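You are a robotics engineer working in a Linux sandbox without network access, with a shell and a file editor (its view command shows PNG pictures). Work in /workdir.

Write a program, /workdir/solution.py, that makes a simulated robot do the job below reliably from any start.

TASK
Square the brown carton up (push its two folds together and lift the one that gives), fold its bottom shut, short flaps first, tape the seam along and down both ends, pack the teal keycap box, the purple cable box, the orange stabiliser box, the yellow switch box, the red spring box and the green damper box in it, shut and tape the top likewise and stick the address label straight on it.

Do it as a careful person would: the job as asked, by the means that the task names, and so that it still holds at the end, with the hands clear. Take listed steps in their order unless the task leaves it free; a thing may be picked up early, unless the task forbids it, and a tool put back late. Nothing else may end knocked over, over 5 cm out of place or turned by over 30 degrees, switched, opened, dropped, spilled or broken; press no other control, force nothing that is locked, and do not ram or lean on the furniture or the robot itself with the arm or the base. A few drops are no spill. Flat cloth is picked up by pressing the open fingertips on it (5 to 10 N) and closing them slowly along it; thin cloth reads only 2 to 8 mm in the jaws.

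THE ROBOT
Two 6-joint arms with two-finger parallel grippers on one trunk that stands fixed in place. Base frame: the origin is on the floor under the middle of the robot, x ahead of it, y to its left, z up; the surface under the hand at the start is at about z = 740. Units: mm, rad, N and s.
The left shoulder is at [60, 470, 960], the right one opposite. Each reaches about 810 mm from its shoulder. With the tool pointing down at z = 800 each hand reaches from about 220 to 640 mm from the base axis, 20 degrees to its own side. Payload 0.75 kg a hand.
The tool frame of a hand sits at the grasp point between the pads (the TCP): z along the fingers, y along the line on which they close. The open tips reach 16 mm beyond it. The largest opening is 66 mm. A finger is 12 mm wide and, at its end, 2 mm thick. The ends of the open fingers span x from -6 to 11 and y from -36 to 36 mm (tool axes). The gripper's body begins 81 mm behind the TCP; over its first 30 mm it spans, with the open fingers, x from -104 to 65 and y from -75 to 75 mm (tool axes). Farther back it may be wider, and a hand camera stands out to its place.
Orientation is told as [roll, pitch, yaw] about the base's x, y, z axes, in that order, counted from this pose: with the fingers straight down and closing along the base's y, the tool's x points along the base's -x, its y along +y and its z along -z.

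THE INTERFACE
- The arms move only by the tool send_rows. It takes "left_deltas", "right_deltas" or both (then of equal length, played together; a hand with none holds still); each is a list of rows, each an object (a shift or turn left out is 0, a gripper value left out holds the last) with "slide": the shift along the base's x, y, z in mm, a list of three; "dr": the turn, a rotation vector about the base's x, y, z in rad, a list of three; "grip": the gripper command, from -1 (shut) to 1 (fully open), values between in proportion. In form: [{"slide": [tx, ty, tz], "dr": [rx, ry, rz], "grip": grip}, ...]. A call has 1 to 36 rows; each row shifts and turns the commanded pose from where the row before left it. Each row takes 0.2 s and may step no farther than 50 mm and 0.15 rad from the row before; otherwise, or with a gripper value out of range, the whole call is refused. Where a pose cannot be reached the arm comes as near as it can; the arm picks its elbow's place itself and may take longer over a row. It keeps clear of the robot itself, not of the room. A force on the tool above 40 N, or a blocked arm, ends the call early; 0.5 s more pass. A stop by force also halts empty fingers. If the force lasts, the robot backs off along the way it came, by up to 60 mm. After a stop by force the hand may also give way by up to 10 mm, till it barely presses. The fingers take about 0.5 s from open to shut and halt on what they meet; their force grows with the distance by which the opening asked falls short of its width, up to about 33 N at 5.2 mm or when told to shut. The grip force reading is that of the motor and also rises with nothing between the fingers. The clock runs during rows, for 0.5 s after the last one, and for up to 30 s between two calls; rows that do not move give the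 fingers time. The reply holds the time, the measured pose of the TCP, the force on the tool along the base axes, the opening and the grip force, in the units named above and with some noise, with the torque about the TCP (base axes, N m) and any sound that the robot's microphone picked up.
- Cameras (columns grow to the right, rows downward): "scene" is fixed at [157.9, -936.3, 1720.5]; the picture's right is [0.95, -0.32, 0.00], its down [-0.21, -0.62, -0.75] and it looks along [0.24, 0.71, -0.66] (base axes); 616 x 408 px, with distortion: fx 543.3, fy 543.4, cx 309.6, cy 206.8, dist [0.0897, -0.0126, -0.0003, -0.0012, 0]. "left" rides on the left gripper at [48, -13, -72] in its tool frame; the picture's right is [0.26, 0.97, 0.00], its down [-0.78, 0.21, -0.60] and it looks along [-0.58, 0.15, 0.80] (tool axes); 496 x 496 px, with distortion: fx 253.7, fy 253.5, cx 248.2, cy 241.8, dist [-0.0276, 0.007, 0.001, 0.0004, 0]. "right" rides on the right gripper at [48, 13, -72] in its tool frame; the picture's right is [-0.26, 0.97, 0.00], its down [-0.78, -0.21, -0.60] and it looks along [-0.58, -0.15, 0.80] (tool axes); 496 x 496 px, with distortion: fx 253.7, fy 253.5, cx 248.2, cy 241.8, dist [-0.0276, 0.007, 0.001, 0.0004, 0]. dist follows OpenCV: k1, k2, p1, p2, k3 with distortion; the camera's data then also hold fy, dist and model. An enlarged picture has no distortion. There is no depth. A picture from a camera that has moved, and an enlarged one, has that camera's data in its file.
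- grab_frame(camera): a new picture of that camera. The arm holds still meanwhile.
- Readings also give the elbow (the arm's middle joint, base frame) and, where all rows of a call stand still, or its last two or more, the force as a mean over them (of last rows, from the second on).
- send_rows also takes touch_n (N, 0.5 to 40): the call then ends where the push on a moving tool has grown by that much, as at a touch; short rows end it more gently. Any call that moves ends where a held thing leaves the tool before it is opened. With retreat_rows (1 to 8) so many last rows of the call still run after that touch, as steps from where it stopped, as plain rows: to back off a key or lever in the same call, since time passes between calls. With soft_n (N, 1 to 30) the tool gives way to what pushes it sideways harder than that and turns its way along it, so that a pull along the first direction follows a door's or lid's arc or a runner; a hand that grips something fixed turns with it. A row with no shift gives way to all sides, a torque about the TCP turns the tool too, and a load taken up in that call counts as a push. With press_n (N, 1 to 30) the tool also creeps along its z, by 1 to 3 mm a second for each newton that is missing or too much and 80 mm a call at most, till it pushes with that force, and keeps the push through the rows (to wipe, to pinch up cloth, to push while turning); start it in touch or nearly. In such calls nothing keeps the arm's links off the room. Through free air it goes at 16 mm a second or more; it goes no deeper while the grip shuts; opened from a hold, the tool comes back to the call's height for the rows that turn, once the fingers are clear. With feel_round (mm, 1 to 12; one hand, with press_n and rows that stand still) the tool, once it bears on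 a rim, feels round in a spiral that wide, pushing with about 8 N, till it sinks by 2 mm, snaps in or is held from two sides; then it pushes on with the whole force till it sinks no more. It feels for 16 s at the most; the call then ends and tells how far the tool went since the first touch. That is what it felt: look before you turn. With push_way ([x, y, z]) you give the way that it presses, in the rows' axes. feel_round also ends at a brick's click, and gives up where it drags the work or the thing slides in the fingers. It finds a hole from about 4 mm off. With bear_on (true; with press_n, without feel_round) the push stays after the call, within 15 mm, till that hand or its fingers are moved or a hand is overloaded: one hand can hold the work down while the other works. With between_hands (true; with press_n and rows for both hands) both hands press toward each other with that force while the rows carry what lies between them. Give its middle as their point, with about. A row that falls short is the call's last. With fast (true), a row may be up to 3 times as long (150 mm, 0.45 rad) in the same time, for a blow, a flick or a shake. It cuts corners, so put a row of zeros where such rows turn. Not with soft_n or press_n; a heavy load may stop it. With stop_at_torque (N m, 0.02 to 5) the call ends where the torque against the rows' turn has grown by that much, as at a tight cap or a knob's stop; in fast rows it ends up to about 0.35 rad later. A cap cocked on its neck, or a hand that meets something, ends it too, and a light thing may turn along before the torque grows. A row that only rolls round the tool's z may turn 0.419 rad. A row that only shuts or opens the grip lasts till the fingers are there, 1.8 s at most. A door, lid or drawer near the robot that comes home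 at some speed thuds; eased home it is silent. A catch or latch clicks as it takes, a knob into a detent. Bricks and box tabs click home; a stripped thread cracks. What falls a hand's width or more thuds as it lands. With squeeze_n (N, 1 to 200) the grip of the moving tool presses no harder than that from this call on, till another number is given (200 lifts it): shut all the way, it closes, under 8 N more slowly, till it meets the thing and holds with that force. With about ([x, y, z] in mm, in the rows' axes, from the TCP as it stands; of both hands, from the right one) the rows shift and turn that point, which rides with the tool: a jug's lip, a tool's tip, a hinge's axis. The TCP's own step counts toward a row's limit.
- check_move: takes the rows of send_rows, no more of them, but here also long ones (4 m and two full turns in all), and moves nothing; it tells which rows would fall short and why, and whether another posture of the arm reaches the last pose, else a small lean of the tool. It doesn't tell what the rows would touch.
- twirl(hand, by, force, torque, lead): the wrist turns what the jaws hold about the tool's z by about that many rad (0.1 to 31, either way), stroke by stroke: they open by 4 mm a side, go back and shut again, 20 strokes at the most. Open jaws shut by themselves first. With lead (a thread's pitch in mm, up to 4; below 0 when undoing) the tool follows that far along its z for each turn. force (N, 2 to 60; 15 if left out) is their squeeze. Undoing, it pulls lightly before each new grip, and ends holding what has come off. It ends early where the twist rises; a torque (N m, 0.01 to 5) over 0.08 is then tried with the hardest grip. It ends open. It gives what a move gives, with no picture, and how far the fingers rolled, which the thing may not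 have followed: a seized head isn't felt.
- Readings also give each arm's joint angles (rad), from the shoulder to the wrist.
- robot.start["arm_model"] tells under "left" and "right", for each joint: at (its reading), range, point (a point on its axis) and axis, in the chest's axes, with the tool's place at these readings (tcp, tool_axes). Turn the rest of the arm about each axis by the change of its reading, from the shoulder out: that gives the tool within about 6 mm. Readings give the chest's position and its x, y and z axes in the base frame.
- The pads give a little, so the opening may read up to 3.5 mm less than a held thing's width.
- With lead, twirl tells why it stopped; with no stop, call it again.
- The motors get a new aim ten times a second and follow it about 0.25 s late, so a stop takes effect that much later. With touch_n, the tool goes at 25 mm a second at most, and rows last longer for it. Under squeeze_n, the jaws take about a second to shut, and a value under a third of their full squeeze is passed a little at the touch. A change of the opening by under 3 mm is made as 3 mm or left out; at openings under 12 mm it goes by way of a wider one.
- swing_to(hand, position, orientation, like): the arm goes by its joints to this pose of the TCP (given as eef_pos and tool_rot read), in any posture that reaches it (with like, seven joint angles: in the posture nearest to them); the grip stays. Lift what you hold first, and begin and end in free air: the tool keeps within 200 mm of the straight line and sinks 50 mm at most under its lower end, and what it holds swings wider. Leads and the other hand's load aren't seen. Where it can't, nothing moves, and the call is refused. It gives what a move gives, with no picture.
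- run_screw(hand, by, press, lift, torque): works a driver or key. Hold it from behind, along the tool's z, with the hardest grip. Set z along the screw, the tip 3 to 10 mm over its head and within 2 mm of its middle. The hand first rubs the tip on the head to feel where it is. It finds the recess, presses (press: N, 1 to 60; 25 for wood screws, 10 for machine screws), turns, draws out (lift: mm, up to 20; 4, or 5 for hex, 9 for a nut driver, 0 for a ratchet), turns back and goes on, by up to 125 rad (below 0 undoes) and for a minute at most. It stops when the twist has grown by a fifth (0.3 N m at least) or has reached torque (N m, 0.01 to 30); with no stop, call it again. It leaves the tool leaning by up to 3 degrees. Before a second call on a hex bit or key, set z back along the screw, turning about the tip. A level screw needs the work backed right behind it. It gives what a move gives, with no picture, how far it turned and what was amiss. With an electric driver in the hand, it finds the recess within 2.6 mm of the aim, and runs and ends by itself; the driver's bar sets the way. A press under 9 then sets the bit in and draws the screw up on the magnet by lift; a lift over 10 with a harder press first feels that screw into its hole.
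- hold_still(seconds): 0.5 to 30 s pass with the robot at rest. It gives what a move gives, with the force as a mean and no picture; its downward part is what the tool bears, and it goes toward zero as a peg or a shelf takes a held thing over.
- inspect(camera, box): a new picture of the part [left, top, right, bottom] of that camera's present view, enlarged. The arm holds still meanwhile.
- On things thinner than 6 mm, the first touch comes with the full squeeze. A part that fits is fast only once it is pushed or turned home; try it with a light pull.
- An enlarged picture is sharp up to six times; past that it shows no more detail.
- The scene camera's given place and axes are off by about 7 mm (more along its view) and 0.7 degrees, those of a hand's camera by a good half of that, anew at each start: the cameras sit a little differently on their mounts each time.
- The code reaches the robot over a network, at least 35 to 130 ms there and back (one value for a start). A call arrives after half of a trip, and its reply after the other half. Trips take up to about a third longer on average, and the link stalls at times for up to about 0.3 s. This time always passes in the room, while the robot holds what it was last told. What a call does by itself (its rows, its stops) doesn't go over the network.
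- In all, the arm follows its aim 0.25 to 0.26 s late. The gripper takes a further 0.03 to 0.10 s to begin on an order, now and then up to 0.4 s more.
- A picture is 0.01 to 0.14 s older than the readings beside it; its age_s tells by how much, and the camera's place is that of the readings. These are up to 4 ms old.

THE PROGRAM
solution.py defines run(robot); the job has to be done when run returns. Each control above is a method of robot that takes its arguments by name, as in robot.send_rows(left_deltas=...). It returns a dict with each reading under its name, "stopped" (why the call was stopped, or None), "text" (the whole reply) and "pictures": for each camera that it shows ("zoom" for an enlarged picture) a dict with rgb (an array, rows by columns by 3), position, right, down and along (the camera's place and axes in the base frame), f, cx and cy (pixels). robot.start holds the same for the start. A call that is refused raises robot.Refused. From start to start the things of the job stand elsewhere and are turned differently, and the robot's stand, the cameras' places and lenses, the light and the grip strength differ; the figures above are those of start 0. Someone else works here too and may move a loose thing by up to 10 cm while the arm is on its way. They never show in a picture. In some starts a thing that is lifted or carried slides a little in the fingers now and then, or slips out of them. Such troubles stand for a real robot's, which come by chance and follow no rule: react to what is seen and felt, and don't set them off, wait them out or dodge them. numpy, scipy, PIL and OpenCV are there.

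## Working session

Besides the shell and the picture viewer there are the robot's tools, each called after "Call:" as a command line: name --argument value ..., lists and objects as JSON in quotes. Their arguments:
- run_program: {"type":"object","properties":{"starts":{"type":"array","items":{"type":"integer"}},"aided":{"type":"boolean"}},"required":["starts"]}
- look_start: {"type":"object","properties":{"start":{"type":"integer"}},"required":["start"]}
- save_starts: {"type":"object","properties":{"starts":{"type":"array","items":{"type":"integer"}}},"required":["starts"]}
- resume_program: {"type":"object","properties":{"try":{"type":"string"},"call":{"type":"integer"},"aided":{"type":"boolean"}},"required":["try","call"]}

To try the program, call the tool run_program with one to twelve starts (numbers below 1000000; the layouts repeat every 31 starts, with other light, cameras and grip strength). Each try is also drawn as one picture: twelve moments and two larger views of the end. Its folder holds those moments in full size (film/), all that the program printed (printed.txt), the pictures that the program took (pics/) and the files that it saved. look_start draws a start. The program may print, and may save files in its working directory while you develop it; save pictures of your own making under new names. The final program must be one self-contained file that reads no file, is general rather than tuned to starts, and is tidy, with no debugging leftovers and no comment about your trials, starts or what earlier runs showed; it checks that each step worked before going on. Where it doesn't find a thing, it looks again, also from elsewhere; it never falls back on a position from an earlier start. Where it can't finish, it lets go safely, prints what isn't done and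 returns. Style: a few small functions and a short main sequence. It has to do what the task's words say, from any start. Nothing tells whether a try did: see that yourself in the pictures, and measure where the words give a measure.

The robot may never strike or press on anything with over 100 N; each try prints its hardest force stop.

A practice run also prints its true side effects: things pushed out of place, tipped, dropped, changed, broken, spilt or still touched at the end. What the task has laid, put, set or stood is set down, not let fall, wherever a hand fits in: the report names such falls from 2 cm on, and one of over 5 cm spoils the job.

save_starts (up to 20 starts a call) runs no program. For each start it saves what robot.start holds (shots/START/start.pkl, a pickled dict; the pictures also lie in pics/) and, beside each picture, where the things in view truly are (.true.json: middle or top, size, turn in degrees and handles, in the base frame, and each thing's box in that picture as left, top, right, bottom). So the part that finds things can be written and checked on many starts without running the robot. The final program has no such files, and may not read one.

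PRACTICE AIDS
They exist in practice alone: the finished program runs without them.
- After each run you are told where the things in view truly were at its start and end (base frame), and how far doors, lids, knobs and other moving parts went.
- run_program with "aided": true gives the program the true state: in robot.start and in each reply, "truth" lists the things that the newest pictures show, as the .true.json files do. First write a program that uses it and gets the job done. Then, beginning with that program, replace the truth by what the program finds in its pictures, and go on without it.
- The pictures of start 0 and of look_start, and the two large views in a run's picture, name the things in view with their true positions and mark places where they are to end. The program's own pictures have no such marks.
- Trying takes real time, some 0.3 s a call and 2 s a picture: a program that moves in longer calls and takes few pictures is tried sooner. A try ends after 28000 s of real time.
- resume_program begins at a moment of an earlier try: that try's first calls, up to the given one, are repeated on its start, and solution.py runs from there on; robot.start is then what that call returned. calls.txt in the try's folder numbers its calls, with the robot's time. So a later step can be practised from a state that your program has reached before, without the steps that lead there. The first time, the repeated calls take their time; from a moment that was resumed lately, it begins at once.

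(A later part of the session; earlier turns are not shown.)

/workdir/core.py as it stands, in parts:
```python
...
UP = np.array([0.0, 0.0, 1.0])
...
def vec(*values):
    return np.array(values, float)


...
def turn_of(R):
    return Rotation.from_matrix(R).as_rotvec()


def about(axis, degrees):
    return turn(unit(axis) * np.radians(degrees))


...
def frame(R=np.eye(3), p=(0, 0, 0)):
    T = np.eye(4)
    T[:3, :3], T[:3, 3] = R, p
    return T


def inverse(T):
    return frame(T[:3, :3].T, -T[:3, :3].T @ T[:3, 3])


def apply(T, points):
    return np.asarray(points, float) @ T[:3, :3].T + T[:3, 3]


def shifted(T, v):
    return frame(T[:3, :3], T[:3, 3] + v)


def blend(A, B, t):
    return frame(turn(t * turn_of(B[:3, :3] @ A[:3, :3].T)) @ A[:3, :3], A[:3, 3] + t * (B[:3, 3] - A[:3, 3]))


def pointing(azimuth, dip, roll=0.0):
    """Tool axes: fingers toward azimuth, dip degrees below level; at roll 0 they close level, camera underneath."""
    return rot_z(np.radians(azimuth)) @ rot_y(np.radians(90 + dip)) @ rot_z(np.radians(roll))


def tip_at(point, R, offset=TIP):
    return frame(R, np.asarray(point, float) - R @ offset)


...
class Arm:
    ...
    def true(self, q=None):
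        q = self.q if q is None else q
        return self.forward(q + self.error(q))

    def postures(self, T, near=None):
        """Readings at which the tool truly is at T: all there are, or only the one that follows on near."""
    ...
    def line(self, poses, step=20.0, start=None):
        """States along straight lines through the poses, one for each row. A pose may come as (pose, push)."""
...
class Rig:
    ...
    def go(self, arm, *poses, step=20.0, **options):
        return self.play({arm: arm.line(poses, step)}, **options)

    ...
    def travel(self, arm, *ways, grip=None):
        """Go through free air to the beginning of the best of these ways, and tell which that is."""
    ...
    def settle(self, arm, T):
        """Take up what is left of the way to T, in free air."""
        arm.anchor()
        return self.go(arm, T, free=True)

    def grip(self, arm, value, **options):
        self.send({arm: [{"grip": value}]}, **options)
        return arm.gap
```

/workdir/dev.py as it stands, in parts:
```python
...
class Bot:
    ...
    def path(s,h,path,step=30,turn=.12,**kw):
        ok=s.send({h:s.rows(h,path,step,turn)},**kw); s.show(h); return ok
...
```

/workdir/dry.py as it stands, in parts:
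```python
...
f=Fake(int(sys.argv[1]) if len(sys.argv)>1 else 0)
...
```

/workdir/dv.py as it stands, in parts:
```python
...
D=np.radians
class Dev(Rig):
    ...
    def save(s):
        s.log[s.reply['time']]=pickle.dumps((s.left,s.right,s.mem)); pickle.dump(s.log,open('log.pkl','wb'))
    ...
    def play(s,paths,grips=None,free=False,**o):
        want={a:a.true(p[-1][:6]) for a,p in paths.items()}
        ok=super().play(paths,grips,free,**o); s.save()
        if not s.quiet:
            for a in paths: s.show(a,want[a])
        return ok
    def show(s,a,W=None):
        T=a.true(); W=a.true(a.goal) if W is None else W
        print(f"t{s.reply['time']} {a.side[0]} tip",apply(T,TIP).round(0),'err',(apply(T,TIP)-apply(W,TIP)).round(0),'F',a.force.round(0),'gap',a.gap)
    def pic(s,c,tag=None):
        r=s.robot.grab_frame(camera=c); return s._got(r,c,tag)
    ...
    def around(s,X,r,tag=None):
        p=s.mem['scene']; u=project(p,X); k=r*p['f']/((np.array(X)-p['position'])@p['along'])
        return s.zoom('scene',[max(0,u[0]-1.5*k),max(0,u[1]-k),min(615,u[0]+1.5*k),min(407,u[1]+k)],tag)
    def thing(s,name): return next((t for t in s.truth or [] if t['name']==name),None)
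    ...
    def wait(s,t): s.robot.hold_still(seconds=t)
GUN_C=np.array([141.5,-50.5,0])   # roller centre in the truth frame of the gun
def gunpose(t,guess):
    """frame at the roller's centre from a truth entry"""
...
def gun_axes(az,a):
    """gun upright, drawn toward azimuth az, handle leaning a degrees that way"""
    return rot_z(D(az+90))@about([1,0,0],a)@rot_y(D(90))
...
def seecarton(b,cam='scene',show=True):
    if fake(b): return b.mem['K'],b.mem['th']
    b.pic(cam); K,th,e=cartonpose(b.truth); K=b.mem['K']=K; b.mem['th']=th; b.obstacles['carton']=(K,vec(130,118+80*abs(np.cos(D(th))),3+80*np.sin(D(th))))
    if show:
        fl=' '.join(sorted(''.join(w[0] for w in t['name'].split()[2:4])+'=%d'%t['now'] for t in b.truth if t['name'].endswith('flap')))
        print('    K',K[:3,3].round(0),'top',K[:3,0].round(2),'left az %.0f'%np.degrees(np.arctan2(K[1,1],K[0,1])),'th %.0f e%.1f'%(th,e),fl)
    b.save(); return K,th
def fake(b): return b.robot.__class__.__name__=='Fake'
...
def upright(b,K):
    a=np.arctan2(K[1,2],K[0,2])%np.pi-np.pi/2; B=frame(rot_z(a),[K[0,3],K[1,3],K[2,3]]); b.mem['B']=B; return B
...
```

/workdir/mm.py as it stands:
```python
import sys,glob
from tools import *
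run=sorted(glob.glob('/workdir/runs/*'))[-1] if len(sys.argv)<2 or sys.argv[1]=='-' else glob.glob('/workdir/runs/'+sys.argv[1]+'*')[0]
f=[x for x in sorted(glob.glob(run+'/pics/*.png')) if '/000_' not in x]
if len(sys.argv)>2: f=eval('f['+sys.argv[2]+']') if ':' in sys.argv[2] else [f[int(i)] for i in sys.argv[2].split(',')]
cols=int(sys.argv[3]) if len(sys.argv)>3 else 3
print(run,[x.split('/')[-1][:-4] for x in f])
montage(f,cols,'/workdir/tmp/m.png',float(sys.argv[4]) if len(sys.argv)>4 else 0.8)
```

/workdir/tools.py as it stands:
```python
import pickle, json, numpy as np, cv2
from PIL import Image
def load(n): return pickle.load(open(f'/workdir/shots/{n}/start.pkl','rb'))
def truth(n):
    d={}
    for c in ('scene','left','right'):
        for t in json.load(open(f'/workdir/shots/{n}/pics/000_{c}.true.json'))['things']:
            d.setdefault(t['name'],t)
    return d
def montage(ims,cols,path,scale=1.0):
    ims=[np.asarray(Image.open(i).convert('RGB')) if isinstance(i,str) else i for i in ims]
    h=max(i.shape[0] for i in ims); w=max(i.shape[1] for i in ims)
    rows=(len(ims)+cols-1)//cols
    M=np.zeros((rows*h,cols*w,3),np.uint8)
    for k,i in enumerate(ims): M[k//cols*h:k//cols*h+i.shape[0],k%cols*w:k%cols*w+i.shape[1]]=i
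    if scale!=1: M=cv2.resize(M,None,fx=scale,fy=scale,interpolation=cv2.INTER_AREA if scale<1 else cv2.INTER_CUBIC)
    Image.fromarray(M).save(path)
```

Call:
resume_program --try "044_start0" --call 140 --aided true

```text
start 0: the program crashed; ended at 270 s after 15 calls; force stops 0; side effects: post carton back is still touched; post gun is still touched; post carton back bottom is still touched; picture: runs/050_start0/film.png
truly, at the start (base frame, mm): brown carton middle [476.0, 90.0, 742.0], turned -90.0 degrees; teal keycap box middle [350.0, 297.0, 758.0], turned -171.0 degrees; brown carton inside top [434.0, 90.0, 823.0], turned -90.0 degrees; purple cable box middle [675.0, 276.0, 758.0], turned -111.0 degrees; orange stabiliser box middle [565.0, 276.0, 758.0], turned -35.0 degrees; yellow switch box middle [327.0, 436.0, 758.0], turned 48.0 degrees; red spring box middle [566.0, 486.0, 758.0], turned 163.0 degrees; green damper box middle [657.0, 169.0, 758.0], turned -115.0 degrees; address label middle [561.0, -400.0, 815.0], turned -90.0 degrees; brown carton back bottom flap middle [387.0, -70.0, 751.0], turned to 0.0 degrees (shut 90.0, open 0.0); brown carton front bottom flap middle [387.0, 90.0, 742.0], turned to 0.0 degrees (shut 90.0, open 0.0); brown carton left bottom flap middle [391.0, 125.0, 748.0], turned to 0.0 degrees (shut 90.0, open 0.0); brown carton right bottom flap middle [391.0, -105.0, 745.0], turned to -0.0 degrees (shut 90.0, open 0.0); brown carton back wall middle [476.0, -70.0, 751.0], turned to 178.0 degrees (shut 90.0, open 0.0); brown carton left wall middle [476.0, 125.0, 748.0], turned to 2.0 degrees (shut 90.0, open 0.0); brown carton right wall middle [476.0, -105.0, 745.0], turned to 2.0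 degrees (shut 90.0, open 0.0)
truly, at the end (base frame, mm): brown carton middle [441.0, -110.0, 869.0], turned -11.0 degrees; teal keycap box middle [350.0, 297.0, 758.0], turned -171.0 degrees; brown carton inside top [457.0, -30.0, 911.0], turned -11.0 degrees; purple cable box middle [675.0, 276.0, 758.0], turned -111.0 degrees; orange stabiliser box middle [565.0, 276.0, 758.0], turned -35.0 degrees; yellow switch box middle [327.0, 436.0, 758.0], turned 48.0 degrees; green damper box middle [657.0, 169.0, 758.0], turned -115.0 degrees; address label middle [561.0, -400.0, 815.0], turned -90.0 degrees; brown carton left bottom flap middle [385.0, -17.0, 913.0], turned to 89.5 degrees (shut 90.0, open 0.0); brown carton front bottom flap middle [447.0, -80.0, 944.0], turned to 47.9 degrees (shut 90.0, open 0.0); brown carton back bottom flap middle [471.0, 9.0, 919.0], turned to 87.8 degrees (shut 90.0, open 0.0); blue tape gun middle [504.0, -266.0, 882.0], turned 9.0 degrees; brown carton left wall middle [346.0, -7.0, 869.0], turned to 87.6 degrees (shut 90.0, open 0.0); brown carton back wall middle [479.0, 49.0, 869.0], turned to 92.4 degrees (shut 90.0, open 0.0); brown carton right bottom flap middle [536.0, -44.0, 906.0], turned to 100.8 degrees (shut 90.0, open 0.0); brown carton right wall middle [575.0, -53.0, 869.0], turned to 87.6 degrees (shut 90.0, open 0.0)
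truly, parts that move: brown carton back bottom flap turns from 90 (shut) to 0 (open) degrees: 0 at the start, -53.7 to 90.3 on the way, 87.8 at the end; brown carton front bottom flap turns from 90 (shut) to 0 (open) degrees: 0 at the start, -47.2 to 90.3 on the way, 47.9 at the end; brown carton left bottom flap turns from 90 (shut) to 0 (open) degrees: 0 at the start, 0 to 138.2 on the way, 89.5 at the end; brown carton right bottom flap turns from 90 (shut) to 0 (open) degrees: -0 at the start, -0 to 166.7 on the way, 100.8 at the end; brown carton back wall turns from 90 (shut) to 0 (open) degrees: 178 at the start, 89.9 to 178 on the way, 92.4 at the end; brown carton left wall turns from 90 (shut) to 0 (open) degrees: 2 at the start, 2 to 90.1 on the way, 87.6 at the end; brown carton right wall turns from 90 (shut) to 0 (open) degrees: 2 at the start, 2 to 90.1 on the way, 87.6 at the end; brown carton front top flap turns from 90 (shut) to 0 (open) degrees: 3.1 at the start, -0.7 to 13.8 on the way, 2.3 at the end
4. 869.] top [-0. -0. -1.] left az 169 th 90 e0.5 bb=84 fb=90 ft=5 lb=90 rb=101
    K [448. -38. 868.] top [ 0.    0.01 -1.  ] left az 169 th 90 e0.6 bb=90 fb=85 ft=13 lb=90 rb=100
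t249.5 l tip [400. -35. 917.] err [ 3.  2. -4.] F [ 7. -3.  1.] gap 0.0
t249.5 r tip [395. -92. 928.] err [3. 1. 7.] F [5. 2. 9.] gap 0.0
t253.9 l tip [414. -40. 917.] err [ 4.  5. -4.] F [-6. 11.  9.] gap 0.0
    K [460. -29. 869.] top [-0. -0. -1.] left az 169 th 88 e0.5 bb=87 fb=47 lb=89 lt=0 rb=100
t265.2 r tip [ 466. -294.  756.] err [-1. -0. -1.] F [-4. -3.  5.] gap 66.0
21.8
t269.9 r tip [ 467. -295.  876.] err [-0. -2. -1.] F [  2.  -0. -10.] gap 21.6
{'name': 'blue tape gun', 'centre': [504.0, -266.0, 882.0], 'size': [307.0, 125.0, 58.0], 'yaw': 9.0, 'tilt': 17, 'foot_top_z': [808.0, 956.0], 'handles': [[418.0, -297.0, 908.0]]}
[152.13  33.5  102.61] [138.67  29.28 134.67] [ -6.84 -14.58  -5.03]
[ 503.  -38. 1128.] 532.0 [array([ 46.,  19.,  68.,  -6.,  36., -36.]), array([ 46.,  19.,  68., 174., -36., 144.])]
[ 557.  -48. 1101.] 580.0 [array([ 37.,  34.,  45.,  14.,  56., -44.]), array([  37.,   34.,   45., -166.,  -56.,  136.])]
[ 599.  -56. 1063.] 616.0 []
[ 589.  -54. 1063.] 609.0 []
[ 532.  -43. 1108.] 561.0 [array([ 40.,  27.,  55.,   9.,  49., -42.]), array([  40.,   27.,   55., -171.,  -49.,  138.])]
[ 462.  -30. 1099.] 490.0 [array([ 51.,  14.,  83., -25.,  26., -19.]), array([ 51.,  14.,  83., 155., -26., 161.])]
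[ 222.   16. 1090.] 440.0 [array([ 87.,   6.,  98., -66.,  49.,  32.]), array([  87.,    6.,   98.,  114.,  -49., -148.])]
[ 195.   21. 1064.] 428.0 [array([ 92.,   9., 101., -75.,  53.,  41.]), array([  92.,    9.,  101.,  105.,  -53., -139.])]
[ 195.   21. 1014.] 409.0 [array([ 92.,  13., 106., -82.,  51.,  52.]), array([  92.,   13.,  106.,   98.,  -51., -128.])]
[ 267.    7. 1055.] 438.0 [array([ 74.,   5.,  99., -38.,  35.,  17.]), array([  74.,    5.,   99.,  142.,  -35., -163.])]
Traceback (most recent call last):
  File "solution.py", line 26, in run
    n,q=R.best(way); print(np.degrees(q).round(), np.degrees(R.q).round())
        ~~~~~~^^^^^
  File "/workdir/core.py", line 219, in best
    raise Failed(f"the {self.side} arm cannot reach {np.round(ways[0][-1][:3, 3])}")
core.Failed: the right arm cannot reach [ 267.    7. 1055.]
```

```bash
cd /workdir; python3 mm.py - 0: 3 0.8; cat runs/050_start0/calls.txt | tail -16
```

```text
/workdir/runs/050_start0 ['181_zoom', '182_scene', '184_scene', '188_scene', '189_zoom', '193_zoom', '197_zoom']
140 247.1 s inspect
141 247.2 s grab_frame
142 249.5 s send_rows
143 249.6 s grab_frame
144 251.7 s send_rows
145 253.9 s send_rows
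146 255.7 s send_rows
147 255.8 s grab_frame
148 255.9 s inspect
149 261.4 s send_rows
150 262.6 s send_rows
151 265.2 s send_rows
152 265.2 s inspect
153 266.4 s send_rows
154 269.9 s send_rows
155 269.9 s inspect
```

View /workdir/tmp/m.png

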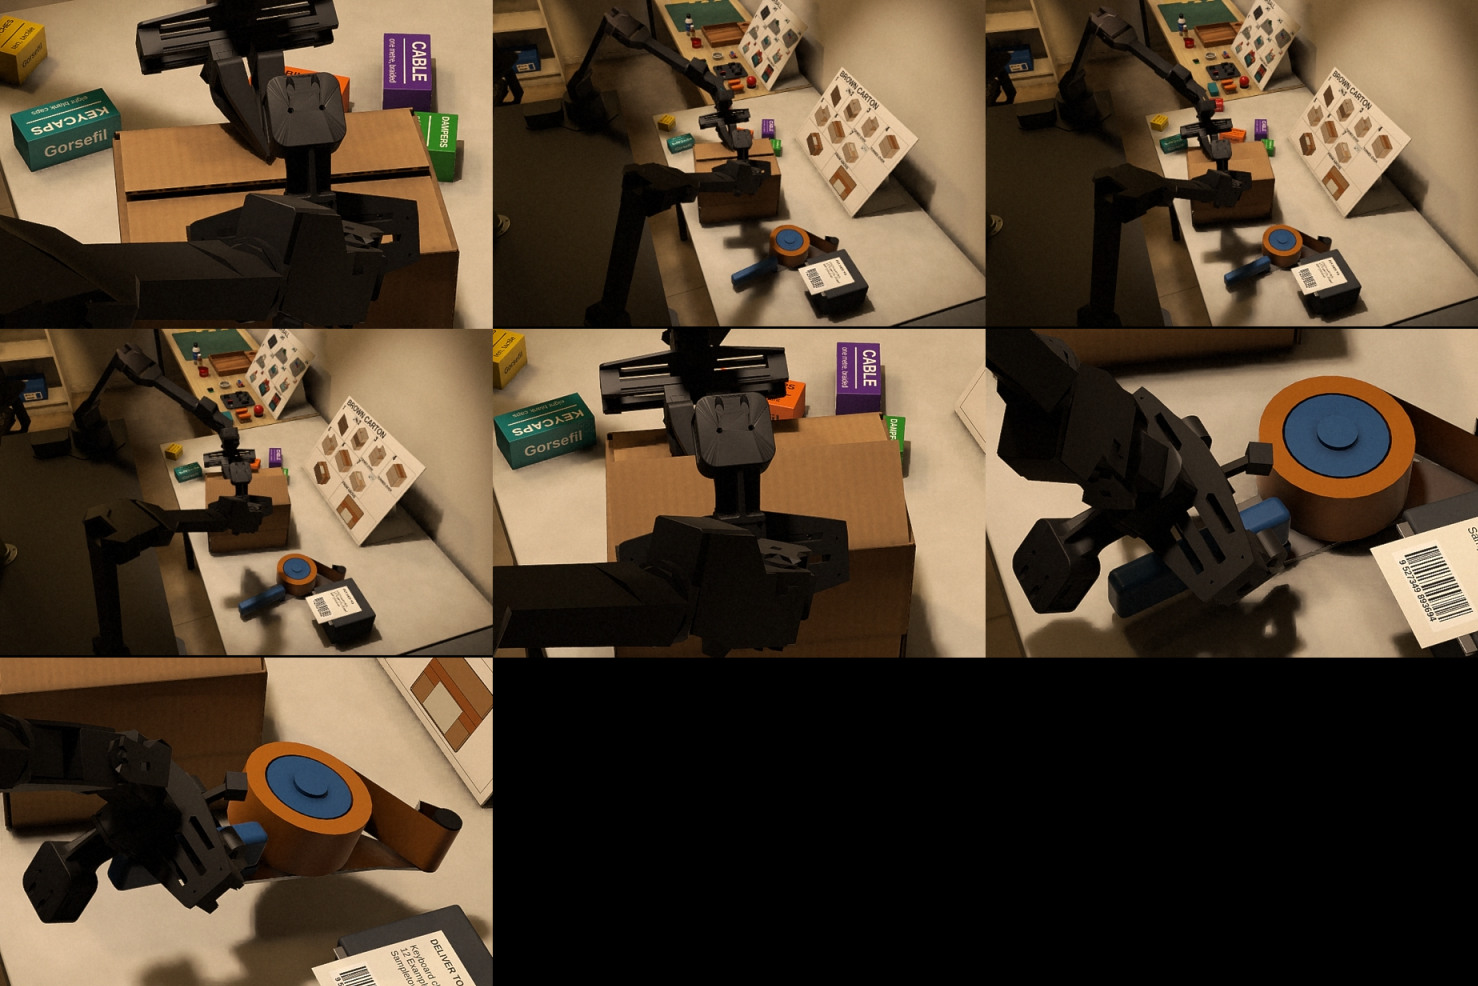

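```bash
cd /workdir; cat > solution.py <<'E'
import sys; sys.path.insert(0,'/workdir')
from dv import *
def run(robot):
    b=Dev(robot,'050'); L,R=b.arms; b.quiet=True
    b.mem['K']=shifted(b.mem['K'],[0,0,0])
    b.go(L,shifted(L.true(L.goal),[10,90,50]),free=True)
    K,th=seecarton(b); B=upright(b,K); b.obstacles['carton']=(B,vec(118,83,110))
    B2=frame(about(UP,-30),[425,-30,B[2,3]])
    def C(A,B,off=0,f=0,roll=0):
        s=-A.sign; T=B@tip_at([0,s*(83+off),5],pointing(-90*s,20,roll))
        return (T,-s*f*B[:3,1]) if f else T
    for A in (L,R): b.travel(A,[C(A,B,40),C(A,B),C(A,B2),C(A,B2,40)],grip=.6)
    both=lambda f,step=12,**o: b.play({A:A.line(f(A),step) for A in (L,R)},**o)
    both(lambda A:[C(A,B,0,1),C(A,B,0,8)],8); b.show(L); b.show(R); seecarton(b)
    both(lambda A:[C(A,shifted(blend(B,B2,t),[0,0,6*(t<1)]),0,8) for t in (0,.25,.5,.75,.99,1)],12); b.show(L); b.show(R); b.mem['K']=B2@inverse(B)@K; seecarton(b)
    both(lambda A:[C(A,B2,0,1),C(A,B2,40)],12,free=True); K,th=seecarton(b); B=upright(b,K); Q=B[:3,:3]; b.obstacles['carton']=(B,vec(118,83,110))
    G=frame(about(UP,10),[495,-271,769]); b.mem['G']=G
    Tg=G@frame(pointing(0,46,180),[-42,-17,0]); back=frame(p=[0,0,-70])
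    b.travel(R,[Tg@back,Tg],grip=1); b.settle(R,Tg@back); b.go(R,Tg,step=10); b.show(R); print(b.grip(R,-1))
    H=inverse(Tg)@G@frame(p=GUN_C); R.point=H[:3,3]; R.centre=apply(inverse(Tg)@G,[20,0,0]); R.weight=4.4
    b.go(R,shifted(Tg,[0,0,120]),step=10); b.show(R)
    b.around([480,-280,890],130)
    if not fake(b):
        t=b.thing('blue tape gun'); print(t); G2=gunpose(t,(R.true()@H)[:3,:3]); H2=inverse(R.true())@G2
        print(H[:3,3],H2[:3,3],np.degrees(turn_of(H2[:3,:3]@H[:3,:3].T))); H=H2
    b.mem['H']=H; b.save()
    S=lambda z,f=0: (tip_at(apply(B,[-70,0,z]),Q@pointing(0,45,180)),-f*UP)
    b.travel(L,[S(150)[0],S(50)[0]],grip=1); b.settle(L,S(130)[0]); b.around(K[:3,3]+60*UP,130)
    b.go(L,S(75,2),S(53,8),S(53,14),step=8); b.show(L); seecarton(b); b.around(K[:3,3]+60*UP,130)
    az=np.degrees(np.arctan2(Q[1,0],Q[0,0]))+180
    T=lambda x,z,a: frame(gun_axes(az,a),apply(B,[x,0,z]))@inverse(H)
    way=[T(142,85,35),T(142,40,18),T(140,0,5),T(130,0,5),T(130,50,12),T(115,65,15),T(0,65,15),T(-115,65,45),T(-130,50,50),T(-130,0,50),T(-130,0,25)]
    for w in way: print(w[:3,3].round(),np.linalg.norm(w[:3,3]-200*w[:3,2]-R.shoulder).round(),[np.degrees(q).round() for q in R.postures(w)])
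E
T=255.9 python3 dry.py 2>&1 | tail -30
```

```text
resumed at 255.7 255.9
t267.5 l tip [477.  53. 874.] err [0. 0. 0.] F [ 0. -0.  0.] gap 52.800000000000004
t267.5 r tip [ 444. -110.  874.] err [0. 0. 0.] F [-1.  1. -0.] gap 52.800000000000004
t270.4 l tip [466.  42. 874.] err [0. 0. 0.] F [ 0. -0.  0.] gap 52.800000000000004
t270.4 r tip [ 384. -102.  874.] err [0. 0. 0.] F [-1.  1. -0.] gap 52.800000000000004
t282.4 r tip [ 469. -293.  759.] err [0. 0. 0.] F [-1.  1. -0.] gap 66
0
t286.6 r tip [ 469. -293.  879.] err [0. 0. 0.] F [-1.  1. -0.] gap 0
t298.3 l tip [364.   5. 922.] err [0. 0. 0.] F [ 0. -0.  0.] gap 66
[ 481.  -62. 1124.] 509.0 [array([ 49.,  13.,  77., -24.,  38., -14.]), array([ 49.,  13.,  77., 156., -38., 166.])]
[ 526.  -89. 1094.] 525.0 [array([ 38.,  19.,  71.,   6.,  42., -33.]), array([  38.,   19.,   71., -174.,  -42.,  147.])]
[ 561. -109. 1055.] 537.0 [array([ 30.,  26.,  66.,  25.,  47., -42.]), array([  30.,   26.,   66., -155.,  -47.,  138.])]
[ 553. -104. 1055.] 533.0 [array([ 31.,  25.,  68.,  24.,  46., -41.]), array([  31.,   25.,   68., -156.,  -46.,  139.])]
[ 533.  -92. 1105.] 540.0 [array([ 35.,  21.,  65.,  13.,  49., -34.]), array([  35.,   21.,   65., -167.,  -49.,  146.])]
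[ 511.  -80. 1120.] 537.0 [array([ 39.,  18.,  66.,   7.,  48., -30.]), array([  39.,   18.,   66., -173.,  -48.,  150.])]
[ 412.  -22. 1120.] 514.0 [array([54., 12., 75., -8., 45., -9.]), array([ 54.,  12.,  75., 172., -45., 171.])]
[ 234.   81. 1087.] 526.0 [array([ 88.,  24.,  71., -59.,  64.,  26.]), array([  88.,   24.,   71.,  121.,  -64., -154.])]
[ 209.   95. 1063.] 529.0 [array([ 92.,  29.,  69., -65.,  67.,  29.]), array([  92.,   29.,   69.,  115.,  -67., -151.])]
[ 209.   95. 1013.] 513.0 [array([ 92.,  31.,  75., -68.,  64.,  37.]), array([  92.,   31.,   75.,  112.,  -64., -143.])]
[ 272.   59. 1049.] 492.0 [array([ 78.,  18.,  83., -44.,  46.,  30.]), array([  78.,   18.,   83.,  136.,  -46., -150.])]
dry ok 298.3
```

Call:
resume_program --try "050_start0" --call 148 --aided true

```text
start 0: the program ran to its end; ended at 303 s after 23 calls; force stops 0; side effects: post carton back bottom is still touched; post carton front bottom is still touched; post gun is still touched; picture: runs/051_start0/film.png
truly, at the start (base frame, mm): brown carton middle [476.0, 90.0, 742.0], turned -90.0 degrees; teal keycap box middle [350.0, 297.0, 758.0], turned -171.0 degrees; brown carton inside top [434.0, 90.0, 823.0], turned -90.0 degrees; purple cable box middle [675.0, 276.0, 758.0], turned -111.0 degrees; orange stabiliser box middle [565.0, 276.0, 758.0], turned -35.0 degrees; yellow switch box middle [327.0, 436.0, 758.0], turned 48.0 degrees; red spring box middle [566.0, 486.0, 758.0], turned 163.0 degrees; green damper box middle [657.0, 169.0, 758.0], turned -115.0 degrees; address label middle [561.0, -400.0, 815.0], turned -90.0 degrees; brown carton back bottom flap middle [387.0, -70.0, 751.0], turned to 0.0 degrees (shut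 90.0, open 0.0); brown carton front bottom flap middle [387.0, 90.0, 742.0], turned to 0.0 degrees (shut 90.0, open 0.0); brown carton left bottom flap middle [391.0, 125.0, 748.0], turned to 0.0 degrees (shut 90.0, open 0.0); brown carton right bottom flap middle [391.0, -105.0, 745.0], turned to -0.0 degrees (shut 90.0, open 0.0); brown carton back wall middle [476.0, -70.0, 751.0], turned to 178.0 degrees (shut 90.0, open 0.0); brown carton left wall middle [476.0, 125.0, 748.0], turned to 2.0 degrees (shut 90.0, open 0.0); brown carton right wall middle [476.0, -105.0, 745.0], turned to 2.0 degrees (shut 90.0, open 0.0)
truly, at the end (base frame, mm): brown carton middle [416.0, -116.0, 869.0], turned -29.0 degrees; teal keycap box middle [350.0, 297.0, 758.0], turned -171.0 degrees; brown carton inside top [455.0, -44.0, 911.0], turned -29.0 degrees; purple cable box middle [675.0, 276.0, 758.0], turned -111.0 degrees; orange stabiliser box middle [565.0, 276.0, 758.0], turned -35.0 degrees; yellow switch box middle [327.0, 436.0, 758.0], turned 48.0 degrees; red spring box middle [566.0, 486.0, 758.0], turned 163.0 degrees; green damper box middle [657.0, 169.0, 758.0], turned -115.0 degrees; address label middle [561.0, -400.0, 815.0], turned -90.0 degrees; brown carton left bottom flap middle [390.0, -9.0, 913.0], turned to 90.0 degrees (shut 90.0, open 0.0); brown carton left wall middle [356.0, 12.0, 869.0], turned to 88.5 degrees (shut 90.0, open 0.0); blue tape gun middle [500.0, -260.0, 892.0], turned 10.0 degrees; brown carton front bottom flap middle [435.0, -80.0, 919.0], turned to 88.4 degrees (shut 90.0, open 0.0); brown carton back bottom flap middle [479.0, -10.0, 917.0], turned to 90.2 degrees (shut 90.0, open 0.0); brown carton back wall middle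 [499.0, 25.0, 869.0], turned to 91.5 degrees (shut 90.0, open 0.0); brown carton right bottom flap middle [525.0, -82.0, 906.0], turned to 100.7 degrees (shut 90.0, open 0.0)
truly, parts that move: brown carton back bottom flap turns from 90 (shut) to 0 (open) degrees: 0 at the start, 0 to 90.3 on the way, 90.2 at the end; brown carton front bottom flap turns from 90 (shut) to 0 (open) degrees: 0 at the start, 0 to 90.3 on the way, 88.4 at the end; brown carton left bottom flap turns from 90 (shut) to 0 (open) degrees: 0 at the start, 0 to 90 on the way, 90 at the end; brown carton right bottom flap turns from 90 (shut) to 0 (open) degrees: -0 at the start, -0 to 101 on the way, 100.7 at the end; brown carton back wall turns from 90 (shut) to 0 (open) degrees: 178 at the start, 89.9 to 178 on the way, 91.5 at the end; brown carton left wall turns from 90 (shut) to 0 (open) degrees: 2 at the start, 2 to 90.1 on the way, 88.5 at the end; brown carton right wall turns from 90 (shut) to 0 (open) degrees: 2 at the start, 2 to 90.1 on the way, 88.6 at the end; brown carton front top flap turns from 90 (shut) to 0 (open) degrees: 5.1 at the start, -0 to 13.8 on the way, 0.6 at the end
resumed at 255.7 255.9
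    K [460.  16. 869.] top [-0. -0. -1.] left az 165 th 89 e0.6 bb=50 fb=47 lb=88 rb=100
t269.1 l tip [483.  95. 874.] err [ 0. -0. -0.] F [ 0. 12.  2.] gap 53.3
t269.1 r tip [438. -65. 873.] err [-0. -1. -1.] F [ -9. -15.   2.] gap 52.8
    K [461.  18. 869.] top [-0. -0. -1.] left az 165 th 88 e0.5 bb=50 fb=47 ft=0 lb=88 rb=100
t272.3 l tip [467.  41. 875.] err [ 1. -1.  1.] F [-8. 14.  2.] gap 53.3
t272.3 r tip [ 383. -101.  872.] err [-1.  1. -2.] F [-1. -5.  4.] gap 52.8
    K [457. -46. 869.] top [-0. -0. -1.] left az 151 th 89 e0.5 bb=50 fb=47 ft=0 lb=88 rb=100
    K [457. -47. 869.] top [-0. -0. -1.] left az 151 th 89 e0.6 bb=50 fb=47 ft=0 lb=88 rb=100
t284.2 r tip [ 469. -292.  759.] err [-0.  1.  0.] F [-4. -2.  5.] gap 66.0
22.1
t289.0 r tip [ 468. -294.  878.] err [-1. -1. -1.] F [ 1.  1. -8.] gap 21.6
{'name': 'blue tape gun', 'centre': [498.0, -262.0, 886.0], 'size': [307.0, 125.0, 58.0], 'yaw': 10.0, 'tilt': 9, 'foot_top_z': [832.0, 941.0], 'handles': [[410.0, -295.0, 899.0]]}
[132.    33.5  127.47] [126.61  24.5  141.01] [-3.83 -6.75 -4.07]
t303.2 l tip [394. -13. 923.] err [-2. -0.  1.] F [ 3. -4. 12.] gap 65.5
    K [457. -46. 869.] top [ 0. -0. -1.] left az 151 th 89 e0.7 bb=90 fb=88 lb=90 rb=100
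[ 507.  -68. 1123.] 535.0 [array([ 49.,  19.,  67., -29.,  47.,  -9.]), array([ 49.,  19.,  67., 151., -47., 171.])]
[ 554.  -94. 1097.] 557.0 [array([ 38.,  26.,  57.,  -2.,  53., -23.])]
[ 590. -114. 1060.] 574.0 [array([ 30.,  34.,  48.,  14.,  60., -30.]), array([  30.,   34.,   48., -166.,  -60.,  150.])]
[ 581. -109. 1060.] 570.0 [array([ 31.,  33.,  51.,  13.,  58., -29.]), array([  31.,   33.,   51., -167.,  -58.,  151.])]
[ 561.  -98. 1109.] 575.0 [array([ 35.,  29.,  48.,   4.,  61., -25.])]
[ 539.  -85. 1123.] 570.0 [array([ 39.,  26.,  51.,  -1.,  60., -21.])]
[ 439.  -29. 1123.] 545.0 [array([ 53.,  19.,  63., -12.,  57.,  -5.])]
[ 259.   72. 1086.] 541.0 [array([ 86.,  28.,  65., -59.,  70.,  26.]), array([  86.,   28.,   65.,  121.,  -70., -154.])]
[ 235.   86. 1060.] 542.0 [array([ 90.,  32.,  64., -64.,  73.,  30.]), array([  90.,   32.,   64.,  116.,  -73., -150.])]
[ 235.   86. 1010.] 527.0 [array([ 90.,  34.,  70., -66.,  70.,  38.]), array([  90.,   34.,   70.,  114.,  -70., -142.])]
[ 297.   51. 1051.] 514.0 [array([ 76.,  21.,  75., -41.,  55.,  28.]), array([  76.,   21.,   75.,  139.,  -55., -152.])]
```

```bash
cd /workdir; python3 mm.py - -6: 3 0.8; cp solution.py tmp/clampmove.py; tail -4 runs/051_start0/calls.txt
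```

```text
/workdir/runs/051_start0 ['199_scene', '201_scene', '208_zoom', '212_zoom', '214_scene', '215_zoom']
168 299.8 s inspect
169 303.2 s send_rows
170 303.3 s grab_frame
171 303.4 s inspect
```

View /workdir/tmp/m.png

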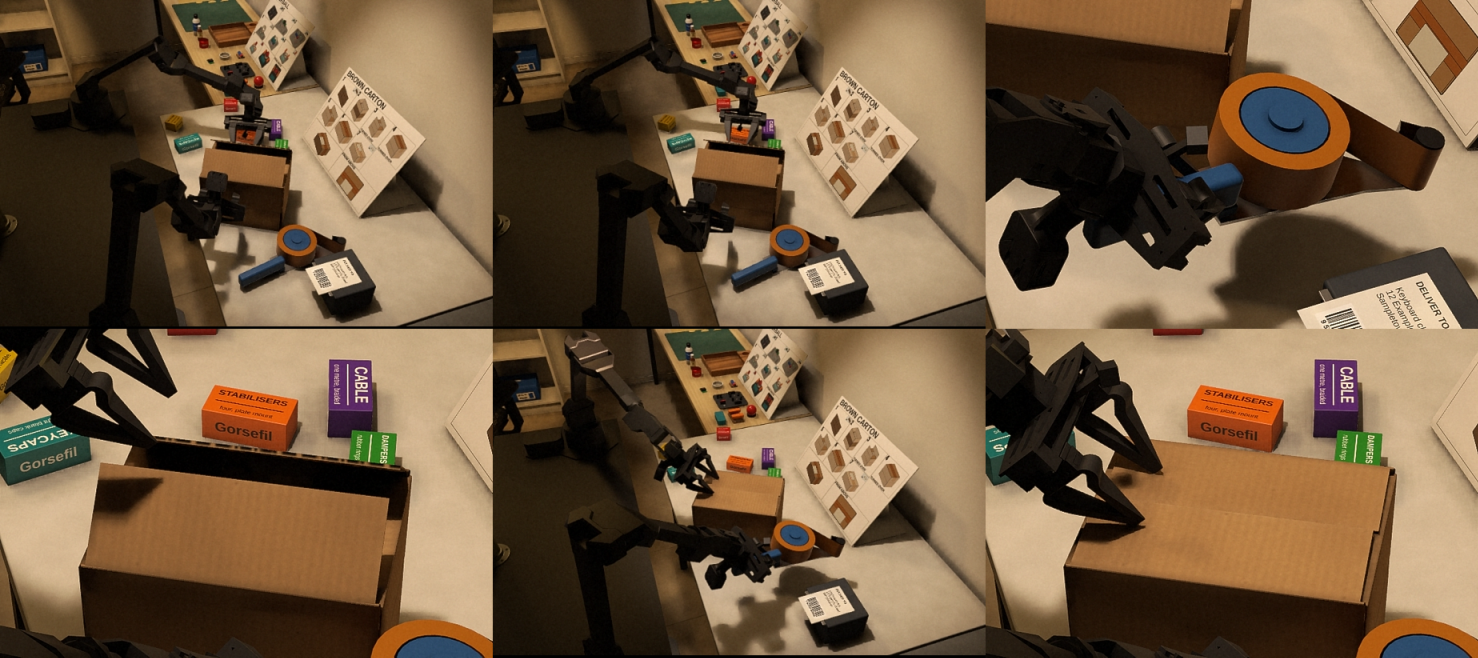

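```bash
cd /workdir; cat > solution.py <<'E'
import sys; sys.path.insert(0,'/workdir')
from dv import *
def run(robot):
    b=Dev(robot,'051'); L,R=b.arms; b.quiet=True
    K=b.mem['K']; B=upright(b,K); Q=B[:3,:3]; H=b.mem['H']; X=Q[:,0]
    az=np.degrees(np.arctan2(Q[1,0],Q[0,0]))+180
    T=lambda x,z,a: frame(gun_axes(az,a),apply(B,[x,0,z]))@inverse(H)
    def see(r=110,x=70):
        b.around(apply(B,[x,0,40]),r)
        if fake(b): return
        t=b.thing('blue tape gun')
        if t:
            G=gunpose(t,(R.true()@H)[:3,:3]); print('  roller',apply(inverse(B),G[:3,3]).round(),'read',apply(inverse(B),(R.true()@H)[:3,3]).round(),'hub',(Q.T@G[:3,2]).round(2),'F',(Q.T@R.force).round())
        print('  ',[t for t in b.truth if 'tape' in t['name'] and 'gun' not in t['name']])
        return G if t else None
    b.go(R,shifted(R.true(R.goal),[0,-20,120]),free=True)
    R.load=apply(H,[[0,0,0],[-105,113,0],[-105,5,0]])
    b.travel(R,[T(150,95,30),T(150,40,15),T(145,0,5),T(130,0,5),T(115,65,15),T(0,65,15),T(-115,65,45),T(-130,0,50)])
    b.go(R,T(150,40,15),T(145,5,5),free=True)
    G=see()
    if G is not None: H=b.mem['H']=inverse(R.true())@G; R.point=H[:3,3]; print(H[:3,3])
    b.go(R,T(145,5,5),free=True); see()
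    b.go(R,T(130,5,5),(T(128.5,5,5),-7*X),step=5); see(); b.wait(1)
    b.go(R,(T(128.5,30,8),-7*X),step=5); see()
    b.go(R,(T(128.5,51,12),-7*X),*[(T(116.5+12*np.cos(a),51+12*np.sin(a),15),-7*(X*np.cos(a)+UP*np.sin(a))) for a in D([30,60,90])],(T(90,63,15),-8*UP),step=5); see()
    b.go(R,(T(20,63,15),-8*UP),step=8); see(130,50); b.pic('left'); seecarton(b)
E
python3 dry.py 2>&1 | tail -30
```

```text
resumed at 303.2 1000000000.0
dry ok 324.8
last unreachable [ 555.  -93. 1113.] [array([ 38.,  26.,  54.,  -4.,  55., -23.]), array([ 38.,  26.,  54., 176., -55., 157.])] [ 41.  24.  56. 169. -54. 160.]
```

Call:
resume_program --try "051_start0" --call 171 --aided true

```text
start 0: the program ran to its end; ended at 329 s after 17 calls; force stops 0; side effects: post carton back bottom is still touched; post carton front bottom is still touched; post gun is still touched; picture: runs/052_start0/film.png
truly, at the start (base frame, mm): brown carton middle [476.0, 90.0, 742.0], turned -90.0 degrees; teal keycap box middle [350.0, 297.0, 758.0], turned -171.0 degrees; brown carton inside top [434.0, 90.0, 823.0], turned -90.0 degrees; purple cable box middle [675.0, 276.0, 758.0], turned -111.0 degrees; orange stabiliser box middle [565.0, 276.0, 758.0], turned -35.0 degrees; yellow switch box middle [327.0, 436.0, 758.0], turned 48.0 degrees; red spring box middle [566.0, 486.0, 758.0], turned 163.0 degrees; green damper box middle [657.0, 169.0, 758.0], turned -115.0 degrees; address label middle [561.0, -400.0, 815.0], turned -90.0 degrees; brown carton back bottom flap middle [387.0, -70.0, 751.0], turned to 0.0 degrees (shut 90.0, open 0.0); brown carton front bottom flap middle [387.0, 90.0, 742.0], turned to 0.0 degrees (shut 90.0, open 0.0); brown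 carton left bottom flap middle [391.0, 125.0, 748.0], turned to 0.0 degrees (shut 90.0, open 0.0); brown carton right bottom flap middle [391.0, -105.0, 745.0], turned to -0.0 degrees (shut 90.0, open 0.0); brown carton back wall middle [476.0, -70.0, 751.0], turned to 178.0 degrees (shut 90.0, open 0.0); brown carton left wall middle [476.0, 125.0, 748.0], turned to 2.0 degrees (shut 90.0, open 0.0); brown carton right wall middle [476.0, -105.0, 745.0], turned to 2.0 degrees (shut 90.0, open 0.0)
truly, at the end (base frame, mm): brown carton middle [415.0, -115.0, 869.0], turned -30.0 degrees; teal keycap box middle [350.0, 297.0, 758.0], turned -171.0 degrees; brown carton inside top [456.0, -44.0, 911.0], turned -30.0 degrees; purple cable box middle [675.0, 276.0, 758.0], turned -111.0 degrees; orange stabiliser box middle [565.0, 276.0, 758.0], turned -35.0 degrees; yellow switch box middle [327.0, 436.0, 758.0], turned 48.0 degrees; red spring box middle [566.0, 486.0, 758.0], turned 163.0 degrees; green damper box middle [657.0, 169.0, 758.0], turned -115.0 degrees; address label middle [561.0, -400.0, 815.0], turned -90.0 degrees; brown carton left bottom flap middle [391.0, -8.0, 913.0], turned to 90.1 degrees (shut 90.0, open 0.0); brown carton left wall middle [356.0, 13.0, 869.0], turned to 88.6 degrees (shut 90.0, open 0.0); blue tape gun middle [489.0, -64.0, 1081.0], turned -34.0 degrees; brown carton front bottom flap middle [435.0, -80.0, 917.0], turned to 90.0 degrees (shut 90.0, open 0.0); brown carton back bottom flap middle [479.0, -10.0, 917.0], turned to 90.3 degrees (shut 90.0, open 0.0); brown carton back wall middle [499.0, 26.0, 869.0], turned to 91.4 degrees (shut 90.0, open 0.0); brown carton left top flap middle [356.0, 13.0, 784.0], turned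 to 0.0 degrees (shut 90.0, open 0.0)
truly, parts that move: brown carton back bottom flap turns from 90 (shut) to 0 (open) degrees: 0 at the start, 0 to 90.3 on the way, 90.3 at the end; brown carton front bottom flap turns from 90 (shut) to 0 (open) degrees: 0 at the start, 0 to 90 on the way, 90 at the end; brown carton left bottom flap turns from 90 (shut) to 0 (open) degrees: 0 at the start, 0 to 90.1 on the way, 90.1 at the end; brown carton right bottom flap turns from 90 (shut) to 0 (open) degrees: -0 at the start, -0 to 100.8 on the way, 100.7 at the end; brown carton back wall turns from 90 (shut) to 0 (open) degrees: 178 at the start, 91.4 to 178 on the way, 91.4 at the end; brown carton left wall turns from 90 (shut) to 0 (open) degrees: 2 at the start, 2 to 88.7 on the way, 88.6 at the end; brown carton right wall turns from 90 (shut) to 0 (open) degrees: 2 at the start, 2 to 88.7 on the way, 88.5 at the end; brown carton left top flap turns from 90 (shut) to 0 (open) degrees: 0 at the start, 0 to 0 on the way, 0 at the end
resumed at 303.2 303.4
  roller [134.  16.   2.] read [147.  -0.   5.] hub [-0.15 -0.99 -0.05] F [ -9. -13. -10.]
   []
[116.73  39.44 151.99]
  roller [142.  -0.   0.] read [142.   0.   6.] hub [-0.02 -1.    0.  ] F [-10. -14. -10.]
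   []
   >> heard: rip
  roller [130.   2.   2.] read [121.   3.   8.] hub [ 0. -1.  0.] F [13. 13. -1.]
   []
   >> heard: rip
  roller [130.   3.  29.] read [120.   4.  35.] hub [ 0.05 -1.   -0.  ] F [ 5. -0. -9.]
   []
   >> heard: rip, rip
  roller [124.  -6.  55.] read [113.  -6.  58.] hub [-0.01 -1.    0.02] F [12. 16.  4.]
   []
   >> heard: rip, rip
  roller [30.  2. 61.] read [24.  0. 64.] hub [-0.08 -1.   -0.01] F [ 5. 14.  7.]
   []
    K [457. -45. 869.] top [-0. -0. -1.] left az 150 th 89 e0.6 bb=90 fb=90 ft=0 lb=90 lt=0 rb=100
```

```bash
cd /workdir; python3 mm.py - -8: 3 0.8; tail -22 runs/052_start0/calls.txt | tr '\n' ';'
```

```text
/workdir/runs/052_start0 ['223_zoom', '225_zoom', '227_zoom', '230_zoom', '233_zoom', '235_zoom', '236_left', '237_scene']
167 299.7 s send_rows;168 299.8 s inspect;169 303.2 s send_rows;170 303.3 s grab_frame;171 303.4 s inspect;172 305.9 s send_rows;173 310.7 s send_rows;174 313.1 s send_rows;175 313.2 s inspect;176 314.6 s send_rows;177 314.7 s inspect;178 316.7 s send_rows;179 316.8 s inspect;180 318.4 s hold_still;181 320.6 s send_rows;182 320.7 s inspect;183 325.6 s send_rows;184 325.6 s inspect;185 328.5 s send_rows;186 328.5 s inspect;187 328.7 s grab_frame;188 328.8 s grab_frame;
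```

View /workdir/tmp/m.png

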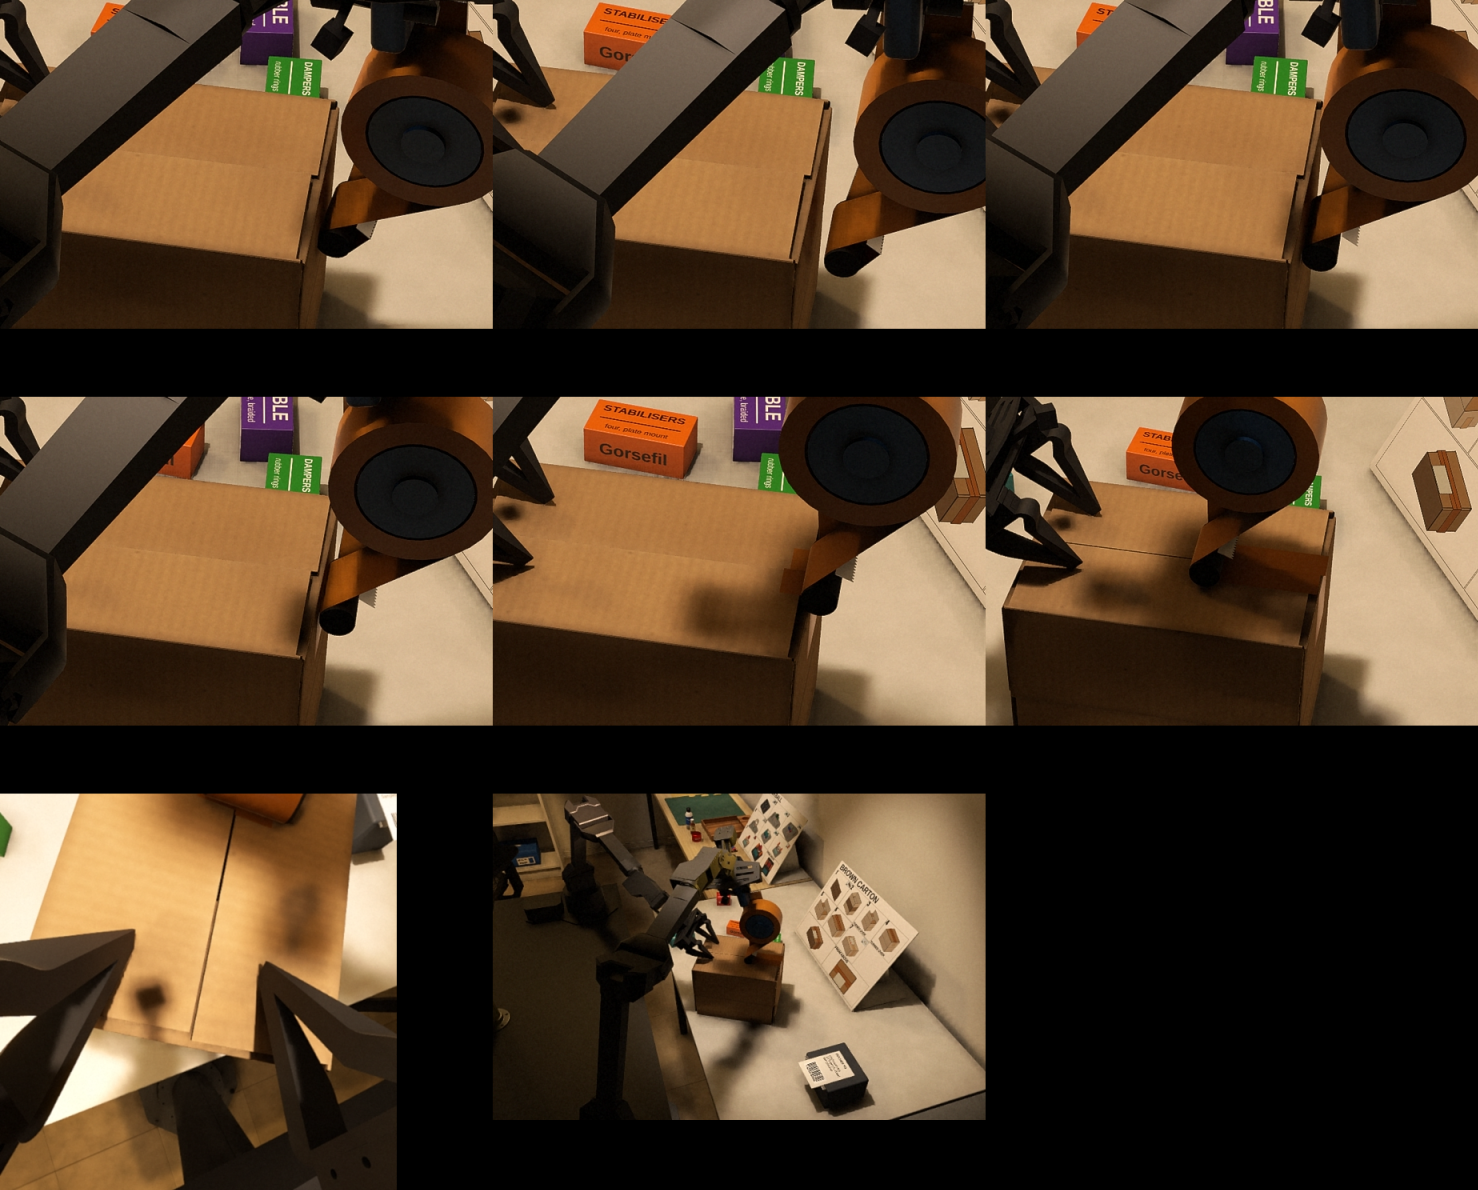

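```bash
cd /workdir; cp solution.py tmp/tape1.py; cat > solution.py <<'E'
import sys; sys.path.insert(0,'/workdir')
from dv import *
def run(robot):
    b=Dev(robot,'052'); L,R=b.arms; b.quiet=True
    K=b.mem['K']; B=upright(b,K); Q=B[:3,:3]; H=b.mem['H']; X=Q[:,0]
    az=np.degrees(np.arctan2(Q[1,0],Q[0,0]))+180
    T=lambda x,z,a: frame(gun_axes(az,a),apply(B,[x,0,z]))@inverse(H)
    def see(r=110,x=-70):
        b.around(apply(B,[x,0,20]),r)
        if fake(b): return
        t=b.thing('blue tape gun')
        if t:
            G=gunpose(t,(R.true()@H)[:3,:3]); print('  roller',apply(inverse(B),G[:3,3]).round(),'read',apply(inverse(B),(R.true()@H)[:3,3]).round(),'hub',(Q.T@G[:3,2]).round(2),'lean',np.degrees(np.arcsin(X@G[:3,0])).round(),'F',(Q.T@R.force).round())
    S=lambda x,y,z,az,f=0: (tip_at(apply(B,[x,y,z]),Q@pointing(az,40,180)),-f*UP)
    b.go(L,S(-70,0,75,0),S(-60,75,85,-30),step=12); seecarton(b)
    b.play({L:L.line([S(0,75,75,-60),S(0,62,51,-60,3),S(0,62,51,-60,12)],10)},{L:-1}); b.show(L); see(150,0)
    b.go(R,(T(-60,63,30),-8*UP),(T(-116,63,45),-8*UP),step=8); see()
    b.go(R,*[(T(-116.5-12*np.cos(a),51+12*np.sin(a),50),7*(X*np.cos(a)-UP*np.sin(a))) for a in D([60,30,0])],(T(-128.5,30,50),7*X),step=5); see()
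    b.go(R,(T(-128.5,-5,50),7*X),step=5); see(); seecarton(b)
    for a in (38,28,18):
        b.go(R,(T(-128.5,-5,a),5*X),step=5); see()
    b.go(R,T(-128.5-25,-15,18),step=5); see()
    b.go(R,T(-128.5-40,30,18),step=8); see(); seecarton(b)
E
python3 dry.py 2>&1 | tail -30
```

```text
resumed at 328.5 1000000000.0
Traceback (most recent call last):
  File "/workdir/dry.py", line 38, in <module>
    os.chdir('/workdir/tmp'); runpy.run_path('/workdir/solution.py')['run'](f); print('dry ok',f.t)
                              ~~~~~~~~~~~~~~~~~~~~~~~~~~~~~~~~~~~~~~~~~~~~~^^^
  File "/workdir/solution.py", line 15, in run
    b.go(L,S(-70,0,75,0),S(-60,75,85,-30),step=12); seecarton(b)
    ~~~~^^^^^^^^^^^^^^^^^^^^^^^^^^^^^^^^^^^^^^^^^^
  File "/workdir/core.py", line 273, in go
    return self.play({arm: arm.line(poses, step)}, **options)
                           ~~~~~~~~^^^^^^^^^^^^^
  File "/workdir/core.py", line 200, in line
    raise Failed(f"the {self.side} arm cannot reach {np.round(T[:3, 3])}")
core.Failed: the left arm cannot reach [435.  62. 962.]
last unreachable [420.  43. 960.] [array([ 49.,  16., 102.,   6.,  12., 173.]), array([  49.,   16.,  102., -174.,  -12.,   -7.])] [  53.   17.  101.  -21.   13. -155.]
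```

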